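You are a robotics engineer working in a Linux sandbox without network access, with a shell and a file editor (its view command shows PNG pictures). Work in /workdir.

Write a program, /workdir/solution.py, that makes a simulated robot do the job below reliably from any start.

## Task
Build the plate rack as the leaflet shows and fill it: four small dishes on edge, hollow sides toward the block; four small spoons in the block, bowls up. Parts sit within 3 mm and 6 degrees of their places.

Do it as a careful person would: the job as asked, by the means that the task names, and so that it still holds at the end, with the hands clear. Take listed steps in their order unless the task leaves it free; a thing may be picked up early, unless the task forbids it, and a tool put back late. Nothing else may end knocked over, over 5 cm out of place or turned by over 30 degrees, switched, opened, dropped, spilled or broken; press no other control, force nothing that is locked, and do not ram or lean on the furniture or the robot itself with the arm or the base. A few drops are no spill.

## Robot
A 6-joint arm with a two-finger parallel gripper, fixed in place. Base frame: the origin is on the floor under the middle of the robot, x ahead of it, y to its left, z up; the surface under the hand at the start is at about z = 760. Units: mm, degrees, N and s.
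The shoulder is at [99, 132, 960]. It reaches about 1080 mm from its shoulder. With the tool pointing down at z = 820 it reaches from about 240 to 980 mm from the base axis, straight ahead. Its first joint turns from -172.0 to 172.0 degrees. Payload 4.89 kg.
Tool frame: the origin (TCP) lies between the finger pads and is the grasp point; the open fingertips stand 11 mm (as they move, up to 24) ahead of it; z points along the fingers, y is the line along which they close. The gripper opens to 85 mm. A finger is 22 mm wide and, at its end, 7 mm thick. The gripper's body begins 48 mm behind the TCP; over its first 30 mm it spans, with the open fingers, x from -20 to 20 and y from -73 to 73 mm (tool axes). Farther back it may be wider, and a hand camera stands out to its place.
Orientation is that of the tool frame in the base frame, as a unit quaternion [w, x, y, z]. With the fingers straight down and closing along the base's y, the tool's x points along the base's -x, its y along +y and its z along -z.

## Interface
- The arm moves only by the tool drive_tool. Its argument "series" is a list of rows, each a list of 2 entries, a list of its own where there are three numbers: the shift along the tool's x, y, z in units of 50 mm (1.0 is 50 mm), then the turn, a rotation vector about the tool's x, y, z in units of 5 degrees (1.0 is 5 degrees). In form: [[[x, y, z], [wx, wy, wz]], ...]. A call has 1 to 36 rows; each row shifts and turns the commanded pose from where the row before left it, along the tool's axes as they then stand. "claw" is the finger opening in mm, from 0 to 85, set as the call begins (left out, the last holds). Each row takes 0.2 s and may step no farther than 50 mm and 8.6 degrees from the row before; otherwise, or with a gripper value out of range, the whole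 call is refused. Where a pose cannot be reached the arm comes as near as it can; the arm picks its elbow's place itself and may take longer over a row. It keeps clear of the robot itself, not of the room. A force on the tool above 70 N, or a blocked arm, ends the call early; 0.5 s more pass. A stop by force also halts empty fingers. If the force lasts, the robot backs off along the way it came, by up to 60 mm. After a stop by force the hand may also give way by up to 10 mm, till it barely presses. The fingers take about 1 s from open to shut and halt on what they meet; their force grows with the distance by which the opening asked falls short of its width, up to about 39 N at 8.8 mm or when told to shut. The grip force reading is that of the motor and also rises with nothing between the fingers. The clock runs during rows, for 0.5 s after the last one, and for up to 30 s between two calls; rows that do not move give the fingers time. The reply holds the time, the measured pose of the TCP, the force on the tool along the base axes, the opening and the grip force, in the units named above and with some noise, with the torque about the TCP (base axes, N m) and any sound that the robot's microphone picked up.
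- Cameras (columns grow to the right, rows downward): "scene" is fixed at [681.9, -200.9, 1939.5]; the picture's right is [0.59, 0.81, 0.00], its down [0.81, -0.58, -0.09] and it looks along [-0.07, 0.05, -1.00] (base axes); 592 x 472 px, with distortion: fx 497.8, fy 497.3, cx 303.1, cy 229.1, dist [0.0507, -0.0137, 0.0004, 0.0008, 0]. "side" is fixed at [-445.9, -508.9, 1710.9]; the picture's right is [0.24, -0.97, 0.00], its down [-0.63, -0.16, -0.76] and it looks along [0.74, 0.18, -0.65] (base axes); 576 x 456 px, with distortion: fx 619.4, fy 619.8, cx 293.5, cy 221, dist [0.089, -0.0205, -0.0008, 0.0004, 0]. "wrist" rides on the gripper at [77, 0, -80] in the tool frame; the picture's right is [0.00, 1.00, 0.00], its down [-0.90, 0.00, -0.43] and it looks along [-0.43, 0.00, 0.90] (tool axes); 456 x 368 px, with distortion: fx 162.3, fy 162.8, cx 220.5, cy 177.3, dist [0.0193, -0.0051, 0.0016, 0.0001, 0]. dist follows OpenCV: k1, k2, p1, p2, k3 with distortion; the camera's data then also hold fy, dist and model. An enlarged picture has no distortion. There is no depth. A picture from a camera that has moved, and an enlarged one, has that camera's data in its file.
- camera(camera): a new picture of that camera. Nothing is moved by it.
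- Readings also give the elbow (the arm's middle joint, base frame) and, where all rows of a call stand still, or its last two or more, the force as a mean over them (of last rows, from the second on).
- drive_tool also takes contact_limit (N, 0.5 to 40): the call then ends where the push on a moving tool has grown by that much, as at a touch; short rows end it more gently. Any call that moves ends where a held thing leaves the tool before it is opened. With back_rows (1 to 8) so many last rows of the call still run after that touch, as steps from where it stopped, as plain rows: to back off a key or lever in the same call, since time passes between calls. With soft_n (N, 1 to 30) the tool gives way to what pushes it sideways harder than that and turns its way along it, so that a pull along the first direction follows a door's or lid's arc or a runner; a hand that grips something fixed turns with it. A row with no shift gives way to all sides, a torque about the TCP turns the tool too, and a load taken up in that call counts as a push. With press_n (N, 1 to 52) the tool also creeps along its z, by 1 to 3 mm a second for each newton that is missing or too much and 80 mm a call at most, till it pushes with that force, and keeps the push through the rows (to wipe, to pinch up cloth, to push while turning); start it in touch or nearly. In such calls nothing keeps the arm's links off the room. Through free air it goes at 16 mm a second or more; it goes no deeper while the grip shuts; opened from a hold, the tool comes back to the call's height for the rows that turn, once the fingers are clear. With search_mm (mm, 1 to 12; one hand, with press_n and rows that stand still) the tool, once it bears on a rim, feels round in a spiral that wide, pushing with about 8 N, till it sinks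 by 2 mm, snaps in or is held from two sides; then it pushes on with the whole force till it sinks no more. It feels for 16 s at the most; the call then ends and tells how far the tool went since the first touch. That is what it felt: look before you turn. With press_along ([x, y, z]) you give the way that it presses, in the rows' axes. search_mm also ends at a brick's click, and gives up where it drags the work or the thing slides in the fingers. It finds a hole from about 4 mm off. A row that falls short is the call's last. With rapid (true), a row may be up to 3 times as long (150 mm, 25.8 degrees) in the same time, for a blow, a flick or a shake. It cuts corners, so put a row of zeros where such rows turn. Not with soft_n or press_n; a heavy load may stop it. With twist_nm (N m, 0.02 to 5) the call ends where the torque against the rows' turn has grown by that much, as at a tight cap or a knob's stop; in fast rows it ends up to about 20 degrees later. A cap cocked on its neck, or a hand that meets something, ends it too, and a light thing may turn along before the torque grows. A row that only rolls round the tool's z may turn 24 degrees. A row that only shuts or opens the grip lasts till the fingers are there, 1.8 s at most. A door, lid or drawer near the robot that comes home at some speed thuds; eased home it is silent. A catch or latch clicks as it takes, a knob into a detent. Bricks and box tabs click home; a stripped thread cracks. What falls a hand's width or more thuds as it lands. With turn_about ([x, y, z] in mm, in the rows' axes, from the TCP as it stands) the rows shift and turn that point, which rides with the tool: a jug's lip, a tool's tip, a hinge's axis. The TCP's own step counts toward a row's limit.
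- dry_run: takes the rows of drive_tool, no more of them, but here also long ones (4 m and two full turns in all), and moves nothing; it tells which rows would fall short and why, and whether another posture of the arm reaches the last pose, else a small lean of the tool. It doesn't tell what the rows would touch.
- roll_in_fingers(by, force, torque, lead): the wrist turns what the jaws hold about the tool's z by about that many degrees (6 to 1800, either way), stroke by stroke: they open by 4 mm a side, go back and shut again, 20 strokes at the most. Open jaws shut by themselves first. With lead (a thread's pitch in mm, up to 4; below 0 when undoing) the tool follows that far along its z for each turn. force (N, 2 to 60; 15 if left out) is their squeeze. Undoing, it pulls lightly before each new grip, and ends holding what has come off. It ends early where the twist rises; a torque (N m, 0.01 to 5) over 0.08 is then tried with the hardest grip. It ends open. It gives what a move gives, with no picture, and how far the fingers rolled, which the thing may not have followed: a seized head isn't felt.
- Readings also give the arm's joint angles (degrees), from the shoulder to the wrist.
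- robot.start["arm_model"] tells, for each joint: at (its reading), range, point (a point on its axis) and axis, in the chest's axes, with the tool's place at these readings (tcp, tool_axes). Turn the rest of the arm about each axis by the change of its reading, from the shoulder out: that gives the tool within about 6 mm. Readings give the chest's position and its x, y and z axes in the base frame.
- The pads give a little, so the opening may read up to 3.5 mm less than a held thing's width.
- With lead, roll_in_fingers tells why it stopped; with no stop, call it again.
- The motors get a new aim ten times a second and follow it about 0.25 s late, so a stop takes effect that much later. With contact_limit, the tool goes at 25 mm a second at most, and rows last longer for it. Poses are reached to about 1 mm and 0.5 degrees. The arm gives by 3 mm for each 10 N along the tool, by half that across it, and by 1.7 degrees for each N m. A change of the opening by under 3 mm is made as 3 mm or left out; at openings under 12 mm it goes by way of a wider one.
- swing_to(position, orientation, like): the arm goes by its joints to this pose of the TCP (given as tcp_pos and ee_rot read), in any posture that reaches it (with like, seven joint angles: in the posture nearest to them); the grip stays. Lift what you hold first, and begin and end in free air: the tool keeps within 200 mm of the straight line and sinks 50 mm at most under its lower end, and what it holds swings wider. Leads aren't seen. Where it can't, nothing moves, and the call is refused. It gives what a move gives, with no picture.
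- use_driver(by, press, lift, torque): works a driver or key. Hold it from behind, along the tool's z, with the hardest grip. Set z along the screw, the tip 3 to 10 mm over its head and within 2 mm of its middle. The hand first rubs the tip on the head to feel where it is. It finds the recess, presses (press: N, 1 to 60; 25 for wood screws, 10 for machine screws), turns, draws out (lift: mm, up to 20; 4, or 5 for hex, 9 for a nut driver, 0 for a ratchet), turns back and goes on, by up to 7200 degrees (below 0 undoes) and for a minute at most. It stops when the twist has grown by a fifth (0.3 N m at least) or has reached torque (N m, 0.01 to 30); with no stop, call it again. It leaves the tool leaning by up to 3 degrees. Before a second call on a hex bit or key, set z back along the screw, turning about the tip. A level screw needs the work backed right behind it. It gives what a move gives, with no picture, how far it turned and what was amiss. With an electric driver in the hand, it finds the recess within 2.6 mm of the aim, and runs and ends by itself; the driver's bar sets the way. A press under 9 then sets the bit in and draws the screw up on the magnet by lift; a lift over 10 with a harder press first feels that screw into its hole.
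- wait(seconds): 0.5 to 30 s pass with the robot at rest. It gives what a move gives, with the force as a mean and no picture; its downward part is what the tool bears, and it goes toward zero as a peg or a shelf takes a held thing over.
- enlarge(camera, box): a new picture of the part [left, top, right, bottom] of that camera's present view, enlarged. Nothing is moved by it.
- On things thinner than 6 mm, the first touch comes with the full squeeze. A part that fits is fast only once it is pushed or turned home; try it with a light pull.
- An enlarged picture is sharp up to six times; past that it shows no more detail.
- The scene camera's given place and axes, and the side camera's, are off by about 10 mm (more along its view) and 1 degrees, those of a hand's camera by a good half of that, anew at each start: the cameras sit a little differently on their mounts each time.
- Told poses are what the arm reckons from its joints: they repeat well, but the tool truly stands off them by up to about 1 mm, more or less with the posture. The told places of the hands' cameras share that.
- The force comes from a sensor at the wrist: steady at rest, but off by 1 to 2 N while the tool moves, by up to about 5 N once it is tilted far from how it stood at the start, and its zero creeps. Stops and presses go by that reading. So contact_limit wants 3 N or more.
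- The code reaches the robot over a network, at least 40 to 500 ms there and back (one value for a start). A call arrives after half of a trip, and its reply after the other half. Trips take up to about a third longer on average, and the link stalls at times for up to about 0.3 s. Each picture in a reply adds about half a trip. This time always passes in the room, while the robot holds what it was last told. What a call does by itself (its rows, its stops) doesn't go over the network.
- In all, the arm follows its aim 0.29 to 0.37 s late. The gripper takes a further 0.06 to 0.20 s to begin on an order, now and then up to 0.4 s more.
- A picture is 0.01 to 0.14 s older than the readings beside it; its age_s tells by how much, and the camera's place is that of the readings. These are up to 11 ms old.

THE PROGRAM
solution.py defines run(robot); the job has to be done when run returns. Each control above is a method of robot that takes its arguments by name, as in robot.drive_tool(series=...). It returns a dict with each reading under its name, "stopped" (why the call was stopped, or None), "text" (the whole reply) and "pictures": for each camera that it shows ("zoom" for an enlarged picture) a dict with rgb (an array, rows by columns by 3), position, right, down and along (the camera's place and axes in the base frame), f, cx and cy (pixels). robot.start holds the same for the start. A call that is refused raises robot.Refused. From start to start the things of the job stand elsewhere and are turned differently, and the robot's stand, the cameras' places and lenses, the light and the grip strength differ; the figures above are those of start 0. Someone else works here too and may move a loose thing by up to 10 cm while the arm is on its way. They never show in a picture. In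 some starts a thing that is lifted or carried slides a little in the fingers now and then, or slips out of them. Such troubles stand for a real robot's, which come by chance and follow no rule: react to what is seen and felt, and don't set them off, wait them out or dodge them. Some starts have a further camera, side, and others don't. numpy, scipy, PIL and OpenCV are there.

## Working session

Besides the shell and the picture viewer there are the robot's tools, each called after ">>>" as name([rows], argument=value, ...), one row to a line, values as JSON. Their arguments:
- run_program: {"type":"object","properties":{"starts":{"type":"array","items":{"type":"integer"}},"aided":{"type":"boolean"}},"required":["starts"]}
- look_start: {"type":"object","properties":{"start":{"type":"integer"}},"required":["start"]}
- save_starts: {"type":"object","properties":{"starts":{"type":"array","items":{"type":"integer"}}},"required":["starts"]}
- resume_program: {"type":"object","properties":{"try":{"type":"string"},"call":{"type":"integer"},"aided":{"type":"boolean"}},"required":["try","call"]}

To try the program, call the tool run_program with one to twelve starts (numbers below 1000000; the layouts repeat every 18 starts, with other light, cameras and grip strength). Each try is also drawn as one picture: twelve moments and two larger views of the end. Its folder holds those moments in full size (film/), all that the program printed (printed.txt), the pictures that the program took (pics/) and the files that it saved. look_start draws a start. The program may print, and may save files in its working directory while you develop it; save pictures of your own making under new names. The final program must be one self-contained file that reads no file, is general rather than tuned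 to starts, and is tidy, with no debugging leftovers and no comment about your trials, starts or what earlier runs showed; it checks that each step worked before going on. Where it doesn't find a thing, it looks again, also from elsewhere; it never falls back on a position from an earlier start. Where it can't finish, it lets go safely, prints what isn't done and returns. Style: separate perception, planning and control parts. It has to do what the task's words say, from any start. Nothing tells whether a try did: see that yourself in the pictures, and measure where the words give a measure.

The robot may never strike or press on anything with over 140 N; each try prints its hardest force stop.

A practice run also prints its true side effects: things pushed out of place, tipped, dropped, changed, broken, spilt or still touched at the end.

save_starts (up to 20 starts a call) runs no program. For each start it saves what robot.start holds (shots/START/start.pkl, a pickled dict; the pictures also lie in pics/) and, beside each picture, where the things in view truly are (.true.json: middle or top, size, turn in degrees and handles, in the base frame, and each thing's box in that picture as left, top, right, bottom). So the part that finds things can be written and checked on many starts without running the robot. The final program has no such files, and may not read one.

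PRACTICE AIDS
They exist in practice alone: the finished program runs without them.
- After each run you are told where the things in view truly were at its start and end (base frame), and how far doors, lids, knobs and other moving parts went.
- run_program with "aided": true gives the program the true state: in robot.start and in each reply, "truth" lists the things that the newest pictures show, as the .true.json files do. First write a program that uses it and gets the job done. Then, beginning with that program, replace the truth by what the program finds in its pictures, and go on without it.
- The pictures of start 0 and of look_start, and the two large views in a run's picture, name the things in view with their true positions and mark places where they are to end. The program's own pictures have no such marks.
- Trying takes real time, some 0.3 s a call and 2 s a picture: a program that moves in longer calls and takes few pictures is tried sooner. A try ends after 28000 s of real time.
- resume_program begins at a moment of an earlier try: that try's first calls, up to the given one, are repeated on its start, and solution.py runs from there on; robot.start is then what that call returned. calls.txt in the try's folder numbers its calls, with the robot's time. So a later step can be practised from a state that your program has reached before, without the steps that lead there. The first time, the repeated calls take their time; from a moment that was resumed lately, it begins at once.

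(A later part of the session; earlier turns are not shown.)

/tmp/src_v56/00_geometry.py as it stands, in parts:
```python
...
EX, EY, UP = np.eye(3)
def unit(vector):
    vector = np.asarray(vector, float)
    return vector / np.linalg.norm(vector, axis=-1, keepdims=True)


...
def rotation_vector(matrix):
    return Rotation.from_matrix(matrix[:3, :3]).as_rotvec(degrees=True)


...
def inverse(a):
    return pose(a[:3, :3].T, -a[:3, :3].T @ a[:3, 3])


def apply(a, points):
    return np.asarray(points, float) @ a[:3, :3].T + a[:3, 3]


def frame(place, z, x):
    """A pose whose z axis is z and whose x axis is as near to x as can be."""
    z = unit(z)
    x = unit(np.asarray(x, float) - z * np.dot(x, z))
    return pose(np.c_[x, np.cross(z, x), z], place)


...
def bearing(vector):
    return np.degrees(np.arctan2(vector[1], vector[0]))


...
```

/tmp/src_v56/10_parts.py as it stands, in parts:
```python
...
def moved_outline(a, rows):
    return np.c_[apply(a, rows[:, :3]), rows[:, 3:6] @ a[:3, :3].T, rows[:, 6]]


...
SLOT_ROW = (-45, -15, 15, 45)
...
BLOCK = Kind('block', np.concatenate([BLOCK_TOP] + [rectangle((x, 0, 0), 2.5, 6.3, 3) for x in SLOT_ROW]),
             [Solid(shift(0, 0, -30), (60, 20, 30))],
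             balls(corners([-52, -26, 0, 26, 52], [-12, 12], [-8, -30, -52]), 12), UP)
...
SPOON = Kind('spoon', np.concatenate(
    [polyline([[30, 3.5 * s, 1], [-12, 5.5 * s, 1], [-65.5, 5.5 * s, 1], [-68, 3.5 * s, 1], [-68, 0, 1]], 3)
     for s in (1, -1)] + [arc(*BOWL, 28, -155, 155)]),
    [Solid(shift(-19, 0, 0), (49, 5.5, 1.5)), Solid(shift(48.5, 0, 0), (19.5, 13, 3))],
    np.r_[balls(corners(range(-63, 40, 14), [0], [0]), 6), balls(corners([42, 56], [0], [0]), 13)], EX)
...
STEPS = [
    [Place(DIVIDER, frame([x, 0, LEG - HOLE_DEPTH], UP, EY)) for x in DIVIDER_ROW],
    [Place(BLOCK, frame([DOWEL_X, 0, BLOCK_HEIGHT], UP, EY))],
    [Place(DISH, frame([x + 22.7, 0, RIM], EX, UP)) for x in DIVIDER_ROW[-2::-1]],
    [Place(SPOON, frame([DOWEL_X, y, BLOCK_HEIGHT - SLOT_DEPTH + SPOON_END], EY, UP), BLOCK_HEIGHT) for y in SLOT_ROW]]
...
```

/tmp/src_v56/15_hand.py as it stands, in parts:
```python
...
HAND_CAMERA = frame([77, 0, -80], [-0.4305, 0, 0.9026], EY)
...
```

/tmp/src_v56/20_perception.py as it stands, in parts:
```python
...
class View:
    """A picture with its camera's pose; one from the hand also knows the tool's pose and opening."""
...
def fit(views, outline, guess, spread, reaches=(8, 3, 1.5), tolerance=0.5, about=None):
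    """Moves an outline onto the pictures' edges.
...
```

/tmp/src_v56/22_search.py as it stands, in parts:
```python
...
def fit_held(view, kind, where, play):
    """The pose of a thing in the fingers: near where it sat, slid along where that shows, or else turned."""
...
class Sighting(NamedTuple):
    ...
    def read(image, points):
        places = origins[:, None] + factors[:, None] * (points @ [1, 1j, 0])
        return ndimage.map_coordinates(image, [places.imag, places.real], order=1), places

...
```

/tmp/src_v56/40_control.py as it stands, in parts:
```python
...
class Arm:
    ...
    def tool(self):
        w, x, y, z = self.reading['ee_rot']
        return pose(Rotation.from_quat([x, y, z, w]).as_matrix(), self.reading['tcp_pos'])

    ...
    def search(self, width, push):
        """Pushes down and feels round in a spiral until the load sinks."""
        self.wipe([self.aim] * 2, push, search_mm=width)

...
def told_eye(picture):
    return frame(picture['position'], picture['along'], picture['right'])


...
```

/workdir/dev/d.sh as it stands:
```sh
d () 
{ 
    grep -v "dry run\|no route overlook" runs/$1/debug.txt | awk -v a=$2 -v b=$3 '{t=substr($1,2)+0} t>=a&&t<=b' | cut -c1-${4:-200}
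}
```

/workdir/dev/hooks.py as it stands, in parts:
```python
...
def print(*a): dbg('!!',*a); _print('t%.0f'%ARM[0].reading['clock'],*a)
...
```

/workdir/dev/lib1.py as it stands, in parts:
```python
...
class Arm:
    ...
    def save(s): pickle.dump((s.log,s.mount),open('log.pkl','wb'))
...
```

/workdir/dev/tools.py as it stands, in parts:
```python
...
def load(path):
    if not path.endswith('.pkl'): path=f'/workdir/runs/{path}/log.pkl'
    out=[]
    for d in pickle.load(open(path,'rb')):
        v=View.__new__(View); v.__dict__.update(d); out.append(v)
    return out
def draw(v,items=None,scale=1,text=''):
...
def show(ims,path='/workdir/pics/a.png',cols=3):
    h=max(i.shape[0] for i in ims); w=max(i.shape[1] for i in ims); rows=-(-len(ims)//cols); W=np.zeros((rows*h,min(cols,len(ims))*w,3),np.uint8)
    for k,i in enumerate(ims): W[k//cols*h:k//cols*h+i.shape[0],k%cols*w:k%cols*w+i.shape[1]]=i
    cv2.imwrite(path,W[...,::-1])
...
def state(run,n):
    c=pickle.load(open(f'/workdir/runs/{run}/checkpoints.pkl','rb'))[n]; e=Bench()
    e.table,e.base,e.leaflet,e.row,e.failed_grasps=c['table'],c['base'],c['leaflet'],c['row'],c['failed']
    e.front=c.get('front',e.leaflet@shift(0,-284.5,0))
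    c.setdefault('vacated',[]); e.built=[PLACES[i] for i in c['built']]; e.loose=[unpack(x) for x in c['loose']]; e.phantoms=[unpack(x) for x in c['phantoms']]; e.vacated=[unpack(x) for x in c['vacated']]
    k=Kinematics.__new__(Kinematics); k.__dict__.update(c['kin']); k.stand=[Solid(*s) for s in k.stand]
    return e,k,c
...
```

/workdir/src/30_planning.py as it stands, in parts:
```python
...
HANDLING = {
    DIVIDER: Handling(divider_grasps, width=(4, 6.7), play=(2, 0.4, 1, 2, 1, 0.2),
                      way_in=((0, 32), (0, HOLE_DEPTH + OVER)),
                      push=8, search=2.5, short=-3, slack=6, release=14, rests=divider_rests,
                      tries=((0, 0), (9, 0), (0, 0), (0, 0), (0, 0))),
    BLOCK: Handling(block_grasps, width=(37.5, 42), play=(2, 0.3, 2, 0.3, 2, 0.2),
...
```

View /workdir/pics/a.png

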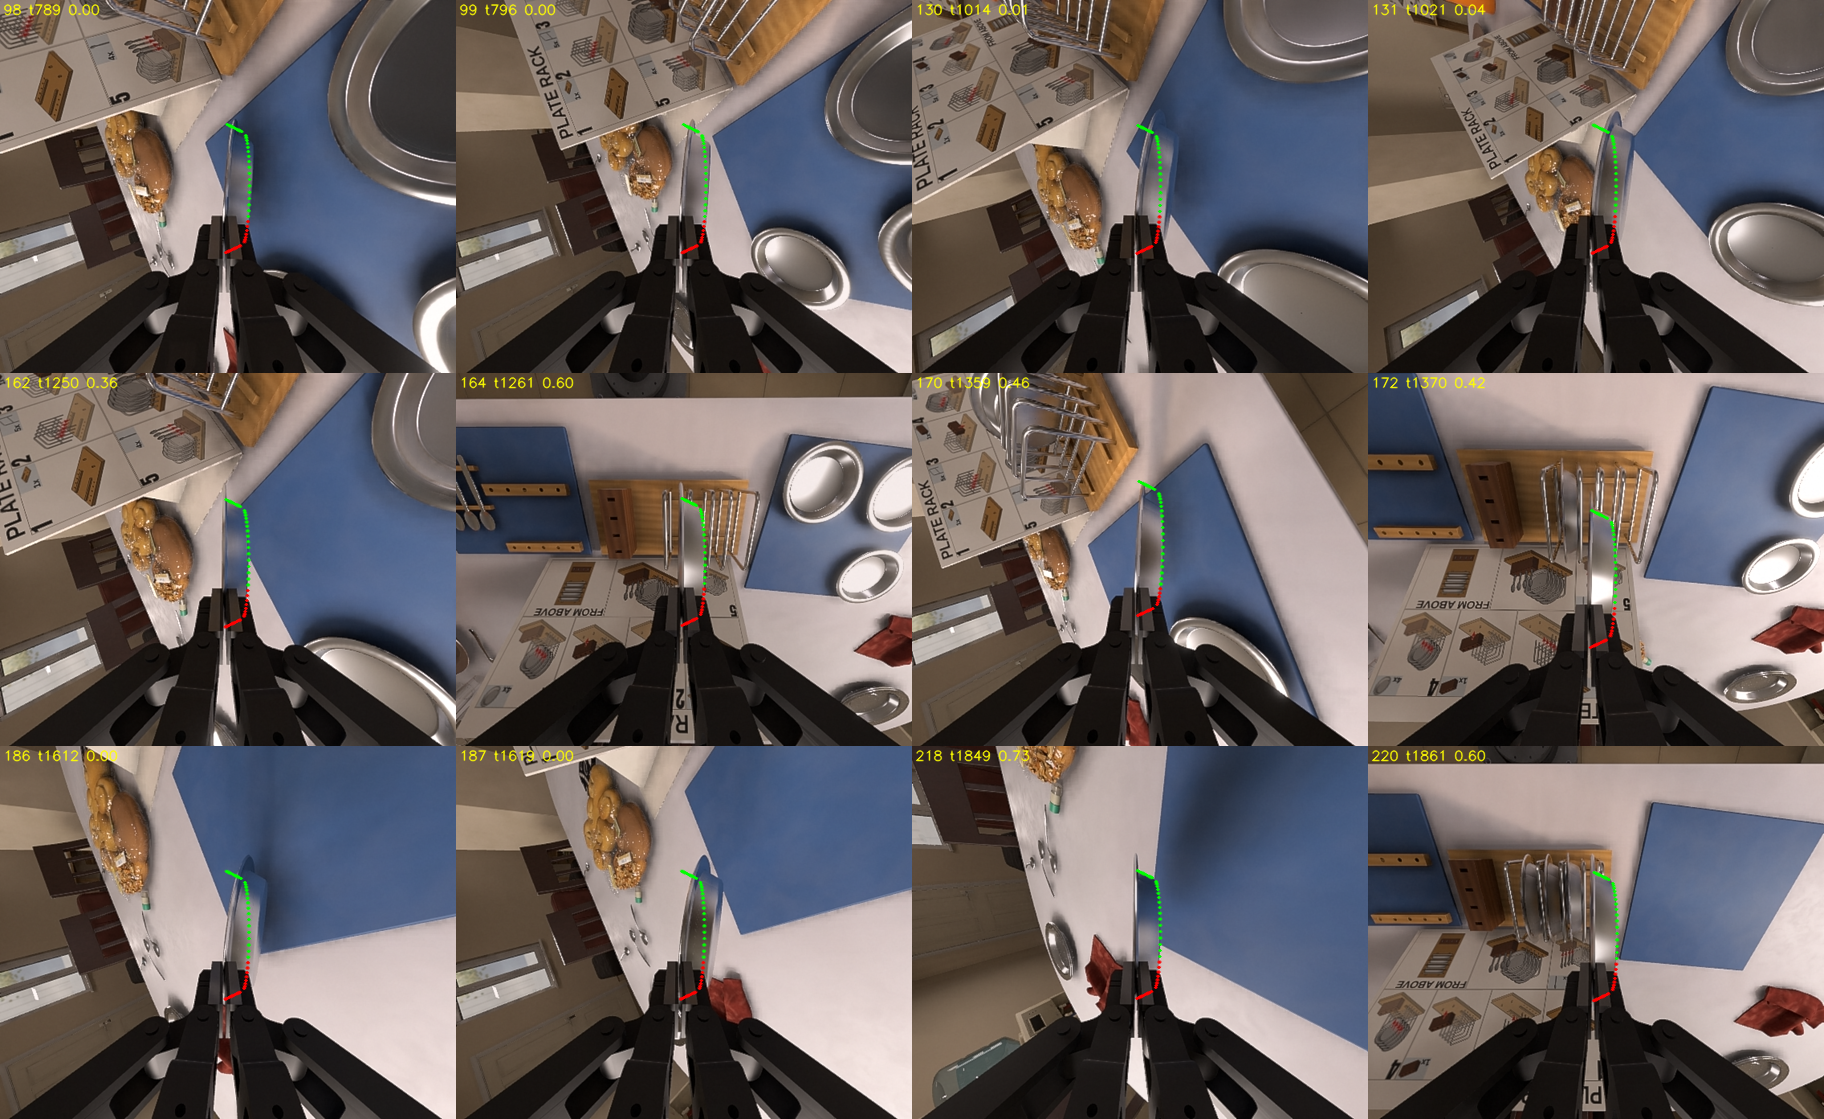

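```bash
cd /workdir; python3 - <<'E'
from PIL import Image, ImageDraw
import glob, re
d='runs/067_start176'
fs=sorted(glob.glob(d+'/pics/*.png'), key=lambda f:int(re.search(r'pics/(\d+)_',f).group(1)))
n=[int(re.search(r'pics/(\d+)_',f).group(1)) for f in fs]
print(len(fs), n[-110:])
sel=fs[-96::2]
W,H=228,184
M=Image.new('RGB',(W*8,H*6))
for i,f in enumerate(sel):
    im=Image.open(f).convert('RGB'); im.thumbnail((W,H)); M.paste(im,((i%8)*W,(i//8)*H)); ImageDraw.Draw(M).text(((i%8)*W+3,(i//8)*H+3),f.split('/')[-1][:4],fill=(255,255,0))
M.save('/tmp/m176.png')
E
```

```text
215 [577, 598, 603, 608, 612, 618, 633, 638, 640, 664, 670, 675, 679, 684, 703, 707, 709, 734, 739, 744, 748, 752, 758, 775, 780, 782, 807, 812, 816, 820, 825, 835, 839, 841, 849, 856, 861, 865, 869, 875, 884, 888, 890, 904, 919, 929, 936, 941, 945, 949, 954, 964, 969, 971, 985, 996, 1009, 1019, 1029, 1045, 1055, 1070, 1081, 1085, 1089, 1093, 1097, 1102, 1106, 1110, 1112, 1127, 1141, 1151, 1160, 1168, 1173, 1178, 1182, 1188, 1202, 1206, 1208, 1221, 1231, 1246, 1261, 1276, 1287, 1300, 1310, 1325, 1329, 1333, 1337, 1341, 1345, 1349, 1353, 1355, 1366, 1376, 1392, 1404, 1414, 1425, 1440, 1453, 1461, 1466]
```

View /tmp/m176.png

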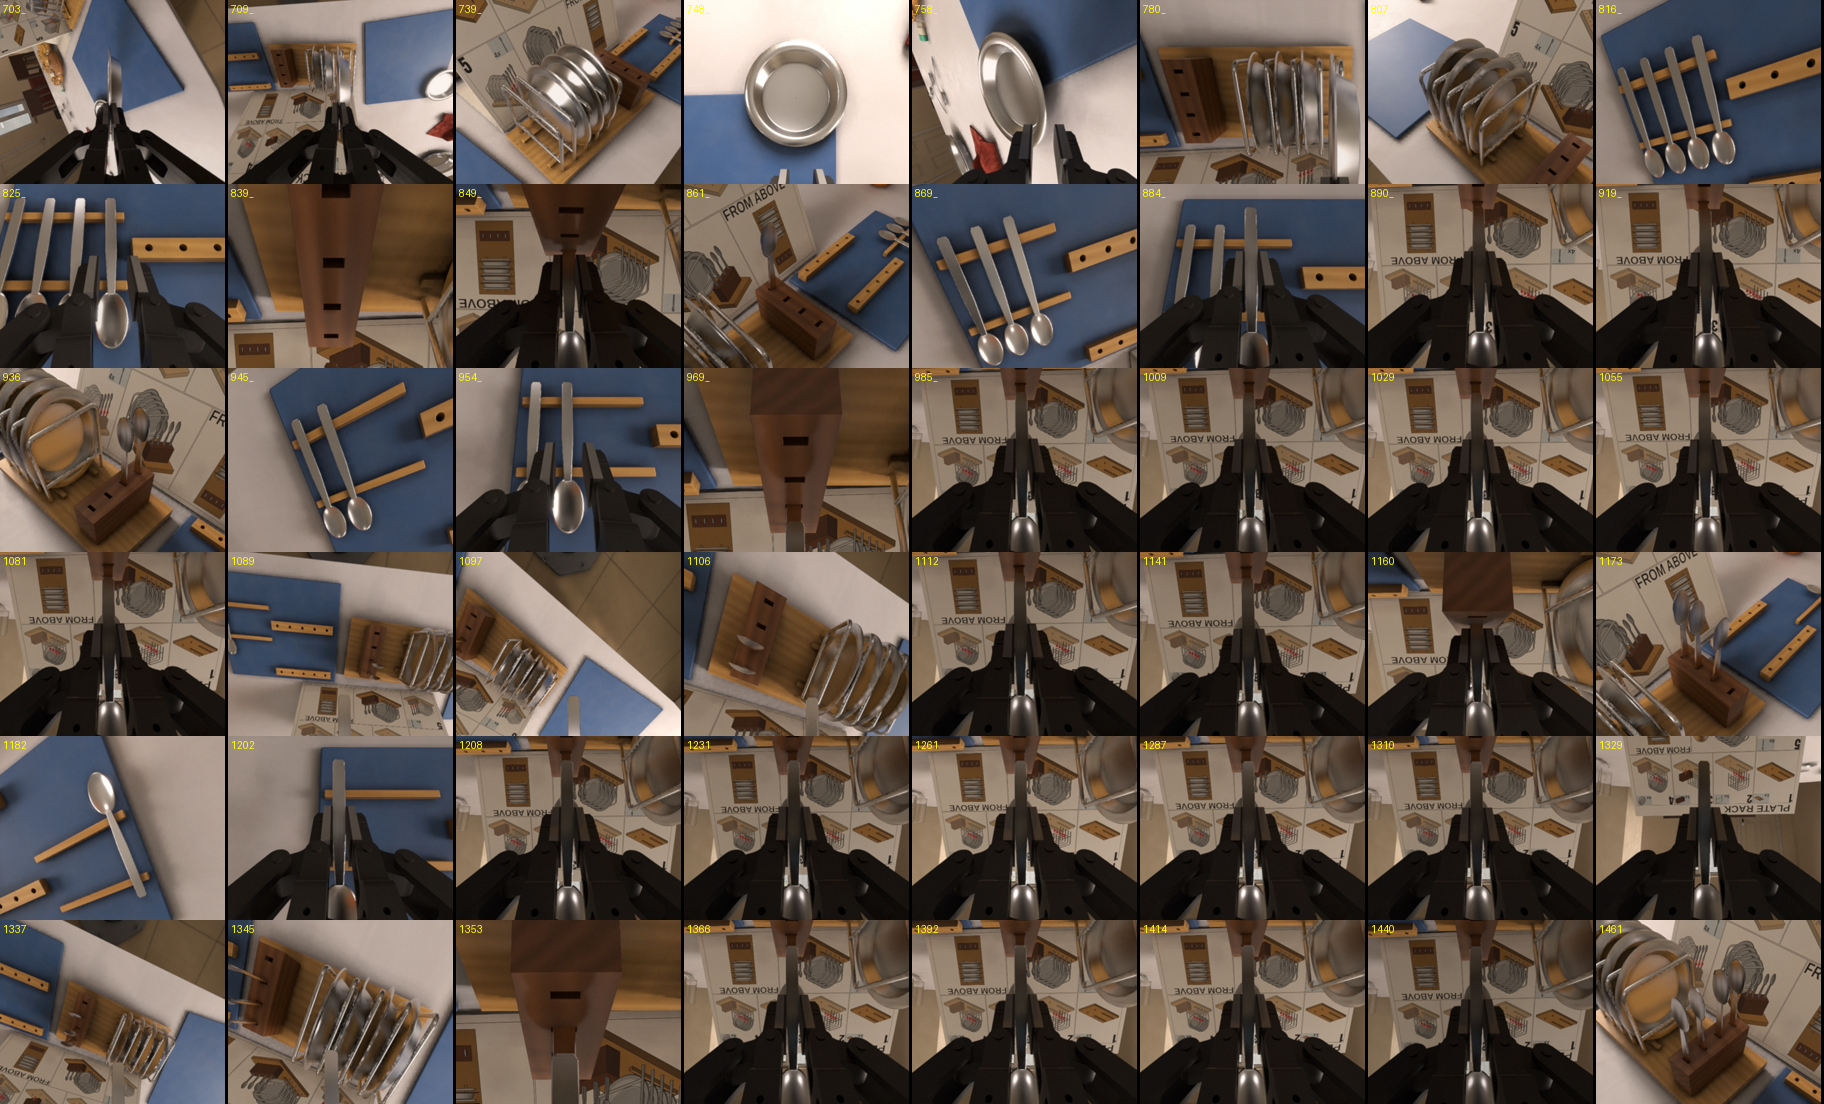

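```bash
cd /workdir; ls runs | cut -c1-3 | uniq -c | tr '\n' ' '; python3 - <<'E'
import glob,re,collections
T=((0,0),(-1,0),(1,0),(0,-1.5),(0,1.5),(-1.8,0),(1.8,0),(0,-3),(0,3))
C=collections.Counter()
for f in sorted(glob.glob('/workdir/runs/*/debug.txt')):
    L=open(f).read().split('\n'); out=[]
    for i,l in enumerate(L):
        if '== deliver spoon' in l:
            n=0; res='?'
            for m in L[i+1:]:
                if 'load [' in m: n+=1
                if '== release' in m: res='ok'; break
                if '!!' in m: res='X'+m.split('!!')[1][7:20]; break
                if '== ' in m: break
            out.append(f'{n}{"" if res=="ok" else res}'); 
            if res=='ok': C[n]+=1
            elif 'does not' in res: C['fail']+=1
    if out and any(o!='1' for o in out): print(f.split('/')[3],out)
print(C)
E
source dev/d.sh; d 068_start176 1150 1800 150 | grep -v "fit inspect\|fit confirm\|grip\|review\|stock" | head -90
```

```text
      1 054      12 057      12 059      12 063      12 064       4 065       6 066      12 067       3 068       1 mad 057_start128 ['1', '0X the arm was ', '1', '1', '1']
057_start129 ['1', '3', '1', '1']
059_start135 ['1', '2', '1', '3']
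059_start136 ['1', '2', '1', '1']
059_start140 ['1', '1', '1', '0X the arm was ', '1']
059_start144 ['2', '0X the arm was ', '3', '3', '1']
059_start145 ['0X the arm was ', '1', '1', '0X the arm was ', '1', '1']
068_start175 ['0X the arm was ', '4', '1', '1', '1']
068_start176 ['2', '1', '0X the arm was ', '1', '1']
Counter({1: 91, 3: 4, 2: 4, 4: 1})
t1157   fit fit_rack 256 [128] q0.62 n256 [ 0.48 -0.71  0.  ] [0.   0.   0.08]
t1159   load [129] q0.73 [ 0.02 -0.03  0.01] [0.14 0.19 0.4 ]
t1161   creep True [0.23 0.69 0.66] F [-0.5, -0.1, -0.8]
t1165   creep True [0.63 0.69 1.46] F [-0.8, -0.8, -0.6]
t1168   creep True [0.26 0.88 1.36] F [-0.6, 0.6, -0.9]
t1176   creep True [ 1.28  0.05 -0.24] F [-1.0, -0.4, -0.8]
t1178   creep True [ 1.   -0.3   0.16] F [-1.1, -0.9, -1.4]
t1186   creep True [0.4  0.5  2.56] F [-0.6, -0.6, 0.2]
t1186 == release dish w 1.9 
t1215 == pick spoon w 12.8 #10
t1234 == take spoon w 19.9  merit 23 direct z [-0.77  0.   -0.64] at [-0.  0. 17.]
t1240   creep True [ 1.78 -1.99  2.53] F [1.1, 0.5, 0.2]
t1247   load [135] q0.86 [0.06 0.32 0.05] [-0.01  0.96  0.03]
t1247 == deliver spoon w 10.3 
t1256   fit sight_slots 128 [136] q0.79 n108 [ 0.05 -0.08  0.  ] [ 0.    0.   -0.06]
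t1257   load [137] q0.71 [-0.02  0.45 -0.05] [-0.01 -0.59 -0.1 ]
t1259   creep True [-0.28  0.49 -0.17] F [-3.4, 1.5, -0.7]
t1263   creep True [-0.68  0.19 -0.47] F [-3.5, 1.4, -0.6]
t1273   creep True [-0.48 -0.31  1.13] F [-2.6, 1.4, 1.0]
t1274   fit load_stays 30 [138] q0.42 n30 [-2.23 -0.96 -0.16] [ 0.05  0.2  -0.48]
t1278   load [139] q0.67 [-4.1   0.26  0.02] [-0.    0.95  0.32]
t1281   creep True [-0.39  0.36  0.73] F [-3.3, 1.2, -0.8]
t1284   creep True [-0.59  0.36  0.83] F [-3.6, 1.4, -0.7]
t1294   creep True [0.41 0.36 0.93] F [-3.5, 1.3, -0.3]
t1295   fit load_stays 30 [140] q0.77 n30 [ 0.02  0.14 -0.03] [-0.    0.17 -0.14]
t1295 == release spoon w 10.3 
t1322 == pick spoon w 18.8 #11
t1340 == take spoon w 18.8  merit 25 direct z [-0.77  0.   -0.64] at [-0.  0. 17.]
t1347   creep True [ 0.45 -0.41  0.85] F [1.2, 0.2, 0.2]
t1354   load [146] q0.84 [0.64 0.39 0.05] [-0.02  1.43 -0.57]
t1354 == deliver spoon w 10.3 
t1364   fit sight_slots 128 [147] q0.73 n128 [-0.16 -0.28  0.  ] [ 0.    0.   -0.01]
t1365   load [148] q0.66 [ 0.16  0.15 -0.03] [-0.01 -0.52 -0.09]
t1367   creep True [ 0.59 -0.61 -0.05] F [-3.4, 1.3, -0.4]
t1371   creep True [ 0.59 -0.61 -0.15] F [-3.8, 1.7, -1.0]
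t1377   creep True [-0.41 -0.21  0.55] F [-3.4, 1.3, -0.7]
t1378   fit load_stays 30 [149] q0.79 n30 [-0.64 -0.61 -0.13] [ 0.02  0.21 -0.24]
t1378 == release spoon w 10.3 
t1405 == pick spoon w 19.2 #12
t1422 == take spoon w 19.2  merit 23 direct z [-0.71  0.   -0.71] at [-2.  0. 18.]
t1432   creep True [ 0.16 -0.44  0.14] F [1.2, 0.4, 0.2]
t1439   load [155] q0.83 [0.49 0.33 0.1 ] [-0.03  1.37 -0.2 ]
t1439 == deliver spoon w 10.3 
t1442   stop {} [ 237.6 -542.3  916.6] F [0.8, 0.1, -0.1] w 0.0 g 32.6 stopped in row 6: the held thing left the tool; th 
t1442 !! Spoon: the arm was stopped: stopped in row 6: the held thing left the tool; the commanded pose is now the measured one.
t1442 == recover spoon w 0.0 #13
t1473   fit fit_rack 256 [159] q0.52 n256 [-0.62 -0.44  0.  ] [ 0.    0.   -0.01]
t1473   fit fit_rack 256 [160] q0.51 n256 [-0.46 -0.02  0.  ] [ 0.    0.   -0.09]
t1555 == pick spoon w 84.8 #14
t1616 == take spoon w 20.4  merit 25 direct z [-0.77  0.   -0.64] at [-0.  0. 17.]
t1623   creep True [ 1.62 -1.29  2.47] F [1.5, -0.7, 0.4]
t1629   load [186] q0.77 [-0.24  0.41  0.03] [-0.01  0.54 -0.33]
t1629 == deliver spoon w 10.3 
t1638   fit sight_slots 128 [187] q0.64 n128 [0.09 0.45 0.  ] [ 0.    0.   -0.13]
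t1639   load [188] q0.75 [ 0.03  0.2  -0.04] [-0.02 -0.13  0.3 ]
t1642   creep True [0.32 0.45 0.48] F [-3.5, 1.6, 0.0]
t1645   creep True [0.42 0.45 1.08] F [-3.8, 1.4, 0.1]
t1655   creep True [-0.78  0.05  0.78] F [-3.2, 1.4, -0.4]
t1656   fit load_stays 30 [189] q0.68 n30 [ 0.34 -0.98 -0.11] [ 0.06  0.23 -0.5 ]
t1656 == release spoon w 10.3 
t1684 == pick spoon w 19.2 #15
t1726 == take spoon w 19.2  merit 16 direct z [-0.71  0.   -0.71] at [-2.  0. 18.]
t1735   creep True [ 0.69 -0.36  0.59] F [0.8, 0.4, 0.3]
t1742   load [197] q0.84 [0.75 0.33 0.01] [-0.01  0.17 -0.64]
t1742 == deliver spoon w 10.3 
t1751   fit sight_slots 128 [198] q0.55 n128 [ 0.21 -0.08  0.  ] [ 0.    0.   -0.13]
t1753   load [199] q0.68 [-0.9   0.46 -0.08] [-0.03 -0.75  0.24]
t1755   creep True [ 0.15  0.6  -0.3 ] F [-3.5, 1.2, -0.6]
t1759   creep True [ 0.25 -0.2  -0.  ] F [-3.9, 1.7, -0.5]
t1765   creep True [-0.45 -0.   -0.1 ] F [-3.6, 1.2, -0.9]
t1766   fit load_stays 30 [200] q0.73 n30 [ 0.31  0.06 -0.18] [-0.03  0.29 -0.12]
t1766 == release spoon w 10.3 
```

```bash
cd /workdir; sed -n '/^class View/,/^def /p' src/20_perception.py | head -90; cat runs/067_start176/pics/969_zoom.json; cat > /tmp/t176.py <<'E'
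exec(open('/workdir/dev/tools.py').read().split("if __name__")[0])
from PIL import Image
e,k,c=state('068_start176',10); mount=c['mount']
def view(n,opening=10.3):
    f=f'/workdir/runs/067_start176/pics/{n}_zoom'; p=json.load(open(f+'.json')); p['rgb']=np.array(Image.open(f+'.png').convert('RGB'))
    exact=told_eye(p)@inverse(HAND_CAMERA); return View(p,exact@mount,exact,opening)
pts=np.array([[571,-261],[665,-175],[643,-196],[621,-216],[599,-236],[504,-322]],float)
x=unit(np.r_[pts[5]-pts[1],0]); 
ref=np.array([0,-127.9,-97.9,-67.9,-37.9,90]); o=(pts-ref[:,None]*x[:2]).mean(0)
TRUE=frame([*o,e.base[2,3]],UP,x); print('true',o,bearing(x),'z',e.base[2,3])
seat=STEPS[1][0].pose; ims=[]
for n in (839,888,969,1110,1206,1353):
    v=view(n); r=fit([v],moved_outline(seat,BLOCK.outline),TRUE,(2,2,0,0,0,1),about=TRUE@seat)
    print(n,'slots',apply(inverse(TRUE)@r.pose,[90,0,60])-[90,0,60],'q%.2f'%r.quality)
    ims.append(draw(v,[(moved_outline(seat,BLOCK.outline),r.pose)],1.3,str(n)))
show(ims)
L=load('068_start176'); held0=inverse(L[135].tool)@L[135].fits[0][1]
for slot,ns in ((-45,(835,841,849)),(-15,(884,890,904,919,929)),(15,(964,971,985,996,1009,1019,1029,1045,1055,1070,1081,1085,1112,1127,1141,1151,1160)),(45,(1202,1208,1221,1231,1246,1261,1276,1287,1300,1310,1325,1329,1355,1366,1376,1392,1404,1414,1425,1440,1453))):
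    held=held0
    for n in ns:
        v=view(n,None); r=fit_held(v,SPOON,v.tool@held,HANDLING[SPOON].play); held=inverse(v.tool)@r.pose
        tip=apply(inverse(TRUE)@r.pose,[-68,0,0]); E=inverse(held0)@held
        print(n,'q%.2f'%r.quality,'tip',tip[0]-90,'%.1f'%(tip[1]-min(SLOT_ROW,key=lambda y:abs(y-tip[1]))),'%.1f'%(tip[2]-60),'slip',E[:3,3],rotation_vector(E),'tool',apply(inverse(TRUE),v.tool[:3,3]))
E
python3 /tmp/t176.py | sed 's/\(\.[0-9][0-9]\)[0-9]*/\1/g'
```

```text
class View:
    """A picture with its camera's pose; one from the hand also knows the tool's pose and opening."""

    def __init__(self, picture, eye, tool=None, opening=None):
        self.rgb = np.ascontiguousarray(np.asarray(picture['rgb'])[..., :3])
        self.eye, self.tool, self.opening = eye, tool, opening
        self.size = np.array(self.rgb.shape[1::-1])
        self.focal = np.array([picture['f'], picture.get('fy', picture['f'])])
        self.centre = np.array([picture['cx'], picture['cy']])
        self.lens = np.asarray(picture.get('dist', np.zeros(5)), float)

    @cached_property
    def slopes(self):
        return gradients(self.rgb)

    def project(self, points):
        local = apply(inverse(self.eye), points)
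        flat = local[..., :2] / np.maximum(local[..., 2:], 1.0)
        if self.lens.any():
            k1, k2, p1, p2, k3 = self.lens
            x, y = flat[..., 0], flat[..., 1]
            square = np.minimum(x * x + y * y, 4.0)
            gain = 1 + square * (k1 + square * (k2 + square * k3))
            flat = np.stack([x * gain + 2 * p1 * x * y + p2 * (square + 2 * x * x),
                             y * gain + 2 * p2 * x * y + p1 * (square + 2 * y * y)], -1)
        return self.centre + self.focal * flat

    def on_plane(self, pixels, plane):
        """Where the pixels' rays meet the x-y plane of a pose."""
        flat = (np.atleast_2d(pixels) - self.centre) / self.focal
        if self.lens.any():
            flat = cv2.undistortPoints(flat[:, None], np.eye(3), self.lens)[:, 0]
        rays = np.c_[flat, np.ones(len(flat))] @ self.eye[:3, :3].T
        lengths = (plane[:3, 3] - self.eye[:3, 3]) @ plane[:3, 2] / (rays @ plane[:3, 2])
        return self.eye[:3, 3] + rays * lengths[:, None]

    def shows(self, points):
        """Which points are in the picture and not behind the fingers."""
        pixels = self.project(points)
        shown = (pixels > 2).all(-1) & (pixels < self.size - 3).all(-1)
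        shown &= unit(points - self.eye[:3, 3]) @ self.eye[:3, 2] > 0.3
        if self.opening is None:
            return shown
        local, eye = (apply(inverse(self.tool), p) for p in (points, self.eye[:3, 3]))
        for x in (13, 6, 0, -6, -12):
            share = (x - eye[0]) / np.minimum(local[..., 0] - eye[0], -1e-6)
            crossing = eye + share[..., None] * (local - eye)
            back = fingertip(self.opening) - crossing[..., 2]
            aside = np.abs(crossing[..., 1]) - self.opening / 2
            thickness = np.interp(back, [6, 8, 36, 42, 50], [9.5, 16, 18, 40, 70])
            shown &= ~((share < 1) & (back > -2) & (aside < thickness) & ((aside > -1.5) | (back > 36)))
        return shown


def edge_strength(slopes, normals, floor=0.15):
{"position": [407.2, -213.4, 934.3], "right": [0.7445, 0.6677, 0.0003], "down": [0.2123, -0.2372, 0.9479], "along": [0.633, -0.7057, -0.3183], "f": 507.5, "cx": 213.1, "cy": 393.4, "age_s": 0.025}true [ 570.76 -261.48] -137.60 z 780.08
839 slots [-0.82 -2.16  0.  ] q0.80
888 slots [-1.1  -2.28  0.  ] q0.70
969 slots [-0.79 -1.92  0.  ] q0.68
1110 slots [-0.95 -2.17  0.  ] q0.68
1206 slots [-0.71 -1.71  0.  ] q0.54
1353 slots [-0.81 -1.89  0.  ] q0.60
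835 q0.85 tip 283.72 -43.2 -23.7 slip [-1.1   0.05  0.05] [-0.01 -0.49 -0.34] tool [371.24 -16.49  54.5 ]
841 q0.68 tip -0.45 -1.5 26.9 slip [-1.2  0.5  0.2] [-0.01 -1.45 -0.18] tool [ 90.3   23.4  158.48]
849 q0.42 tip -0.68 -2.3 -40.6 slip [-0.97  0.49  0.11] [-0.01 -0.9  -0.06] tool [88.75 23.66 90.91]
884 q0.85 tip 315.93 -41.3 -23.3 slip [ 3.11  0.14 -0.39] [ 0.03  2.92 -0.05] tool [403.45 -19.04  51.66]
890 q0.68 tip -1.29 -3.2 25.9 slip [ 2.57  0.52 -0.5 ] [0.02 3.39 0.16] tool [ 89.28  -3.61 153.45]
904 q0.66 tip -1.13 -2.4 26.7 slip [ 3.4   0.53 -0.59] [0.03 3.6  0.16] tool [ 89.6   -3.91 153.16]
919 q0.63 tip -1.59 -3.4 27.4 slip [ 3.49  0.49 -0.75] [0.03 4.05 0.31] tool [ 89.07  -4.53 153.72]
929 q0.56 tip -0.49 1.9 -22.7 slip [ 5.39  0.64 10.4 ] [  0.11 -37.87   0.39] tool [90.4  -3.97 87.68]
964 q0.60 tip 347.41 -40.3 -30.5 slip [ 2.2   0.08 -0.1 ] [ 0.01  0.69 -0.12] tool [435.49 -18.81  52.71]
971 q0.61 tip -1.07 4.1 27.8 slip [ 2.3   0.34 -0.26] [0.01 1.36 0.01] tool [ 89.35 -34.76 153.81]
985 q0.63 tip -0.89 2.7 25.7 slip [ 2.43  0.36 -0.44] [0.   2.08 0.06] tool [ 89.8  -37.14 151.01]
996 q0.55 tip -1.73 4.0 25.9 slip [ 2.41  0.39 -0.53] [-0.    2.29  0.16] tool [ 89.04 -36.81 150.8 ]
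1009 q0.52 tip -0.01 4.8 25.9 slip [ 2.39  0.39 -0.51] [-0.02  1.97  0.13] tool [ 90.86 -36.67 150.61]
1019 q0.53 tip -0.63 4.1 24.4 slip [ 1.69  0.51 -0.38] [-0.05  1.17  0.19] tool [ 90.09 -38.31 149.74]
1029 q0.64 tip -1.12 6.7 26.4 slip [ 2.32  0.41 -0.45] [-0.06  1.19  0.12] tool [ 89.72 -35.05 151.33]
1045 q0.54 tip -2.18 5.0 25.6 slip [ 2.35  0.3  -0.64] [-0.06  1.92  0.54] tool [ 88.09 -36.46 150.48]
1055 q0.60 tip 0.22 7.3 25.1 slip [ 1.48  0.48 -0.64] [-0.09  1.8   0.34] tool [ 91.34 -36.07 150.11]
1070 q0.62 tip -1.04 3.9 24.4 slip [ 1.35  0.56 -0.65] [-0.12  1.7   0.38] tool [ 89.86 -39.97 149.41]
1081 q0.61 tip -0.21 10.4 24.5 slip [ 1.36  0.56 -0.65] [-0.15  1.57  0.39] tool [ 90.43 -34.01 149.22]
1085 q0.50 tip 0.96 10.9 154.4 slip [ 1.02  0.66 -0.39] [-0.17  0.26  0.62] tool [ 91.46 -34.81 279.31]
1112 q0.47 tip -0.75 8.3 23.5 slip [-0.92  0.6  -0.31] [-0.19 -0.29  0.44] tool [ 89.95 -38.2  150.27]
1127 q0.59 tip -0.92 8.1 24.3 slip [-2.52  0.62 -0.62] [-0.2   1.41  0.39] tool [ 90.08 -37.9  152.49]
1141 q0.48 tip -1.29 7.3 24.6 slip [-2.48  0.54 -0.68] [-0.22  1.61  0.47] tool [ 89.45 -37.92 153.09]
1151 q0.59 tip 0.17 6.9 25.2 slip [-1.6   0.46 -0.86] [-0.23  2.37  0.29] tool [ 91.04 -37.82 152.77]
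1160 q0.53 tip -1.75 12.9 -15.3 slip [-1.53  0.55  7.15] [ -0.01 -44.55   0.1 ] tool [ 89.43 -39.22  87.33]
1202 q0.57 tip 380.17 -38.8 -30.6 slip [ 2.6   0.02 -0.13] [ 0.01  0.94 -0.4 ] tool [467.76 -17.8   52.5 ]
1208 q0.62 tip -1.31 2.0 28.2 slip [ 2.75  0.3  -0.29] [ 0.01  1.62 -0.46] tool [ 89.69 -66.34 153.83]
1221 q0.56 tip -1.37 4.1 26.0 slip [ 2.84  0.44 -0.38] [ 0.02  1.94 -0.38] tool [ 89.35 -66.37 150.72]
1231 q0.55 tip -1.99 4.4 25.7 slip [ 2.91  0.53 -0.53] [ 0.03  2.52 -0.17] tool [ 89.23 -65.98 150.14]
1246 q0.67 tip 0.32 1.3 25.7 slip [ 2.24  0.65 -1.24] [0.11 6.65 0.25] tool [ 91.45 -65.84 150.62]
1261 q0.72 tip -1.43 -1.6 24.8 slip [ 2.54  0.71 -1.55] [0.12 8.3  0.31] tool [ 89.56 -67.58 149.3 ]
1276 q0.73 tip -1.32 1.4 25.5 slip [ 2.7   0.71 -1.71] [0.13 9.08 0.35] tool [ 89.74 -64.61 149.57]
1287 q0.70 tip -2.30 0.6 24.9 slip [ 2.83  0.67 -1.74] [0.14 9.01 0.61] tool [ 88.51 -66.   148.68]
1300 q0.71 tip 0.78 -0.4 24.8 slip [ 2.74  0.74 -1.77] [0.14 9.39 0.46] tool [ 91.88 -66.38 148.7 ]
1310 q0.73 tip -1.14 -2.4 25.2 slip [ 2.81  0.73 -1.79] [0.13 9.34 0.5 ] tool [ 89.98 -69.02 148.85]
1325 q0.71 tip -0.56 3.2 24.4 slip [ 2.84  0.79 -1.82] [0.12 9.47 0.44] tool [ 90.72 -63.25 147.96]
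1329 q0.67 tip -2.01 2.5 155.8 slip [ 2.97  0.9  -2.13] [ 0.08 10.19 -0.02] tool [ 89.9  -63.43 279.17]
1355 q0.72 tip -0.84 0.1 23.7 slip [ 0.83  0.76 -1.89] [ 0.08 10.39  0.27] tool [ 90.09 -66.7  148.98]
1366 q0.69 tip -0.91 0.4 24.7 slip [ 0.56  0.8  -1.74] [0.06 9.6  0.46] tool [ 89.84 -67.28 150.2 ]
1376 q0.65 tip -1.59 1.8 24.5 slip [ 0.47  0.66 -1.63] [0.06 8.84 0.8 ] tool [ 89.4  -66.6  150.11]
1392 q0.71 tip -0.18 0.4 24.9 slip [ 0.27  0.75 -1.62] [0.02 8.9  0.41] tool [ 91.31 -67.19 150.94]
1404 q0.69 tip -0.71 -1.5 25.6 slip [ 0.39  0.79 -1.71] [0.02 9.4  0.42] tool [ 90.15 -68.39 151.62]
1414 q0.68 tip -1.15 1.3 24.6 slip [ 0.35  0.75 -1.69] [0.02 9.25 0.5 ] tool [ 90.42 -66.37 150.61]
1425 q0.66 tip -2.41 -0.8 26.5 slip [-1.07  0.74 -1.74] [ 0.03 10.76  0.51] tool [ 88.41 -67.59 154.47]
1440 q0.47 tip 0.42 -0.7 26.2 slip [ 2.12  1.07 -1.94] [0.03 9.42 0.45] tool [ 91.94 -66.64 155.27]
1453 q0.44 tip -1.82 -31.3 -51.8 slip [ -1.86   1.31 -10.6 ] [-0.15 39.74 -0.03] tool [ 90.02 -69.83  88.05]
```

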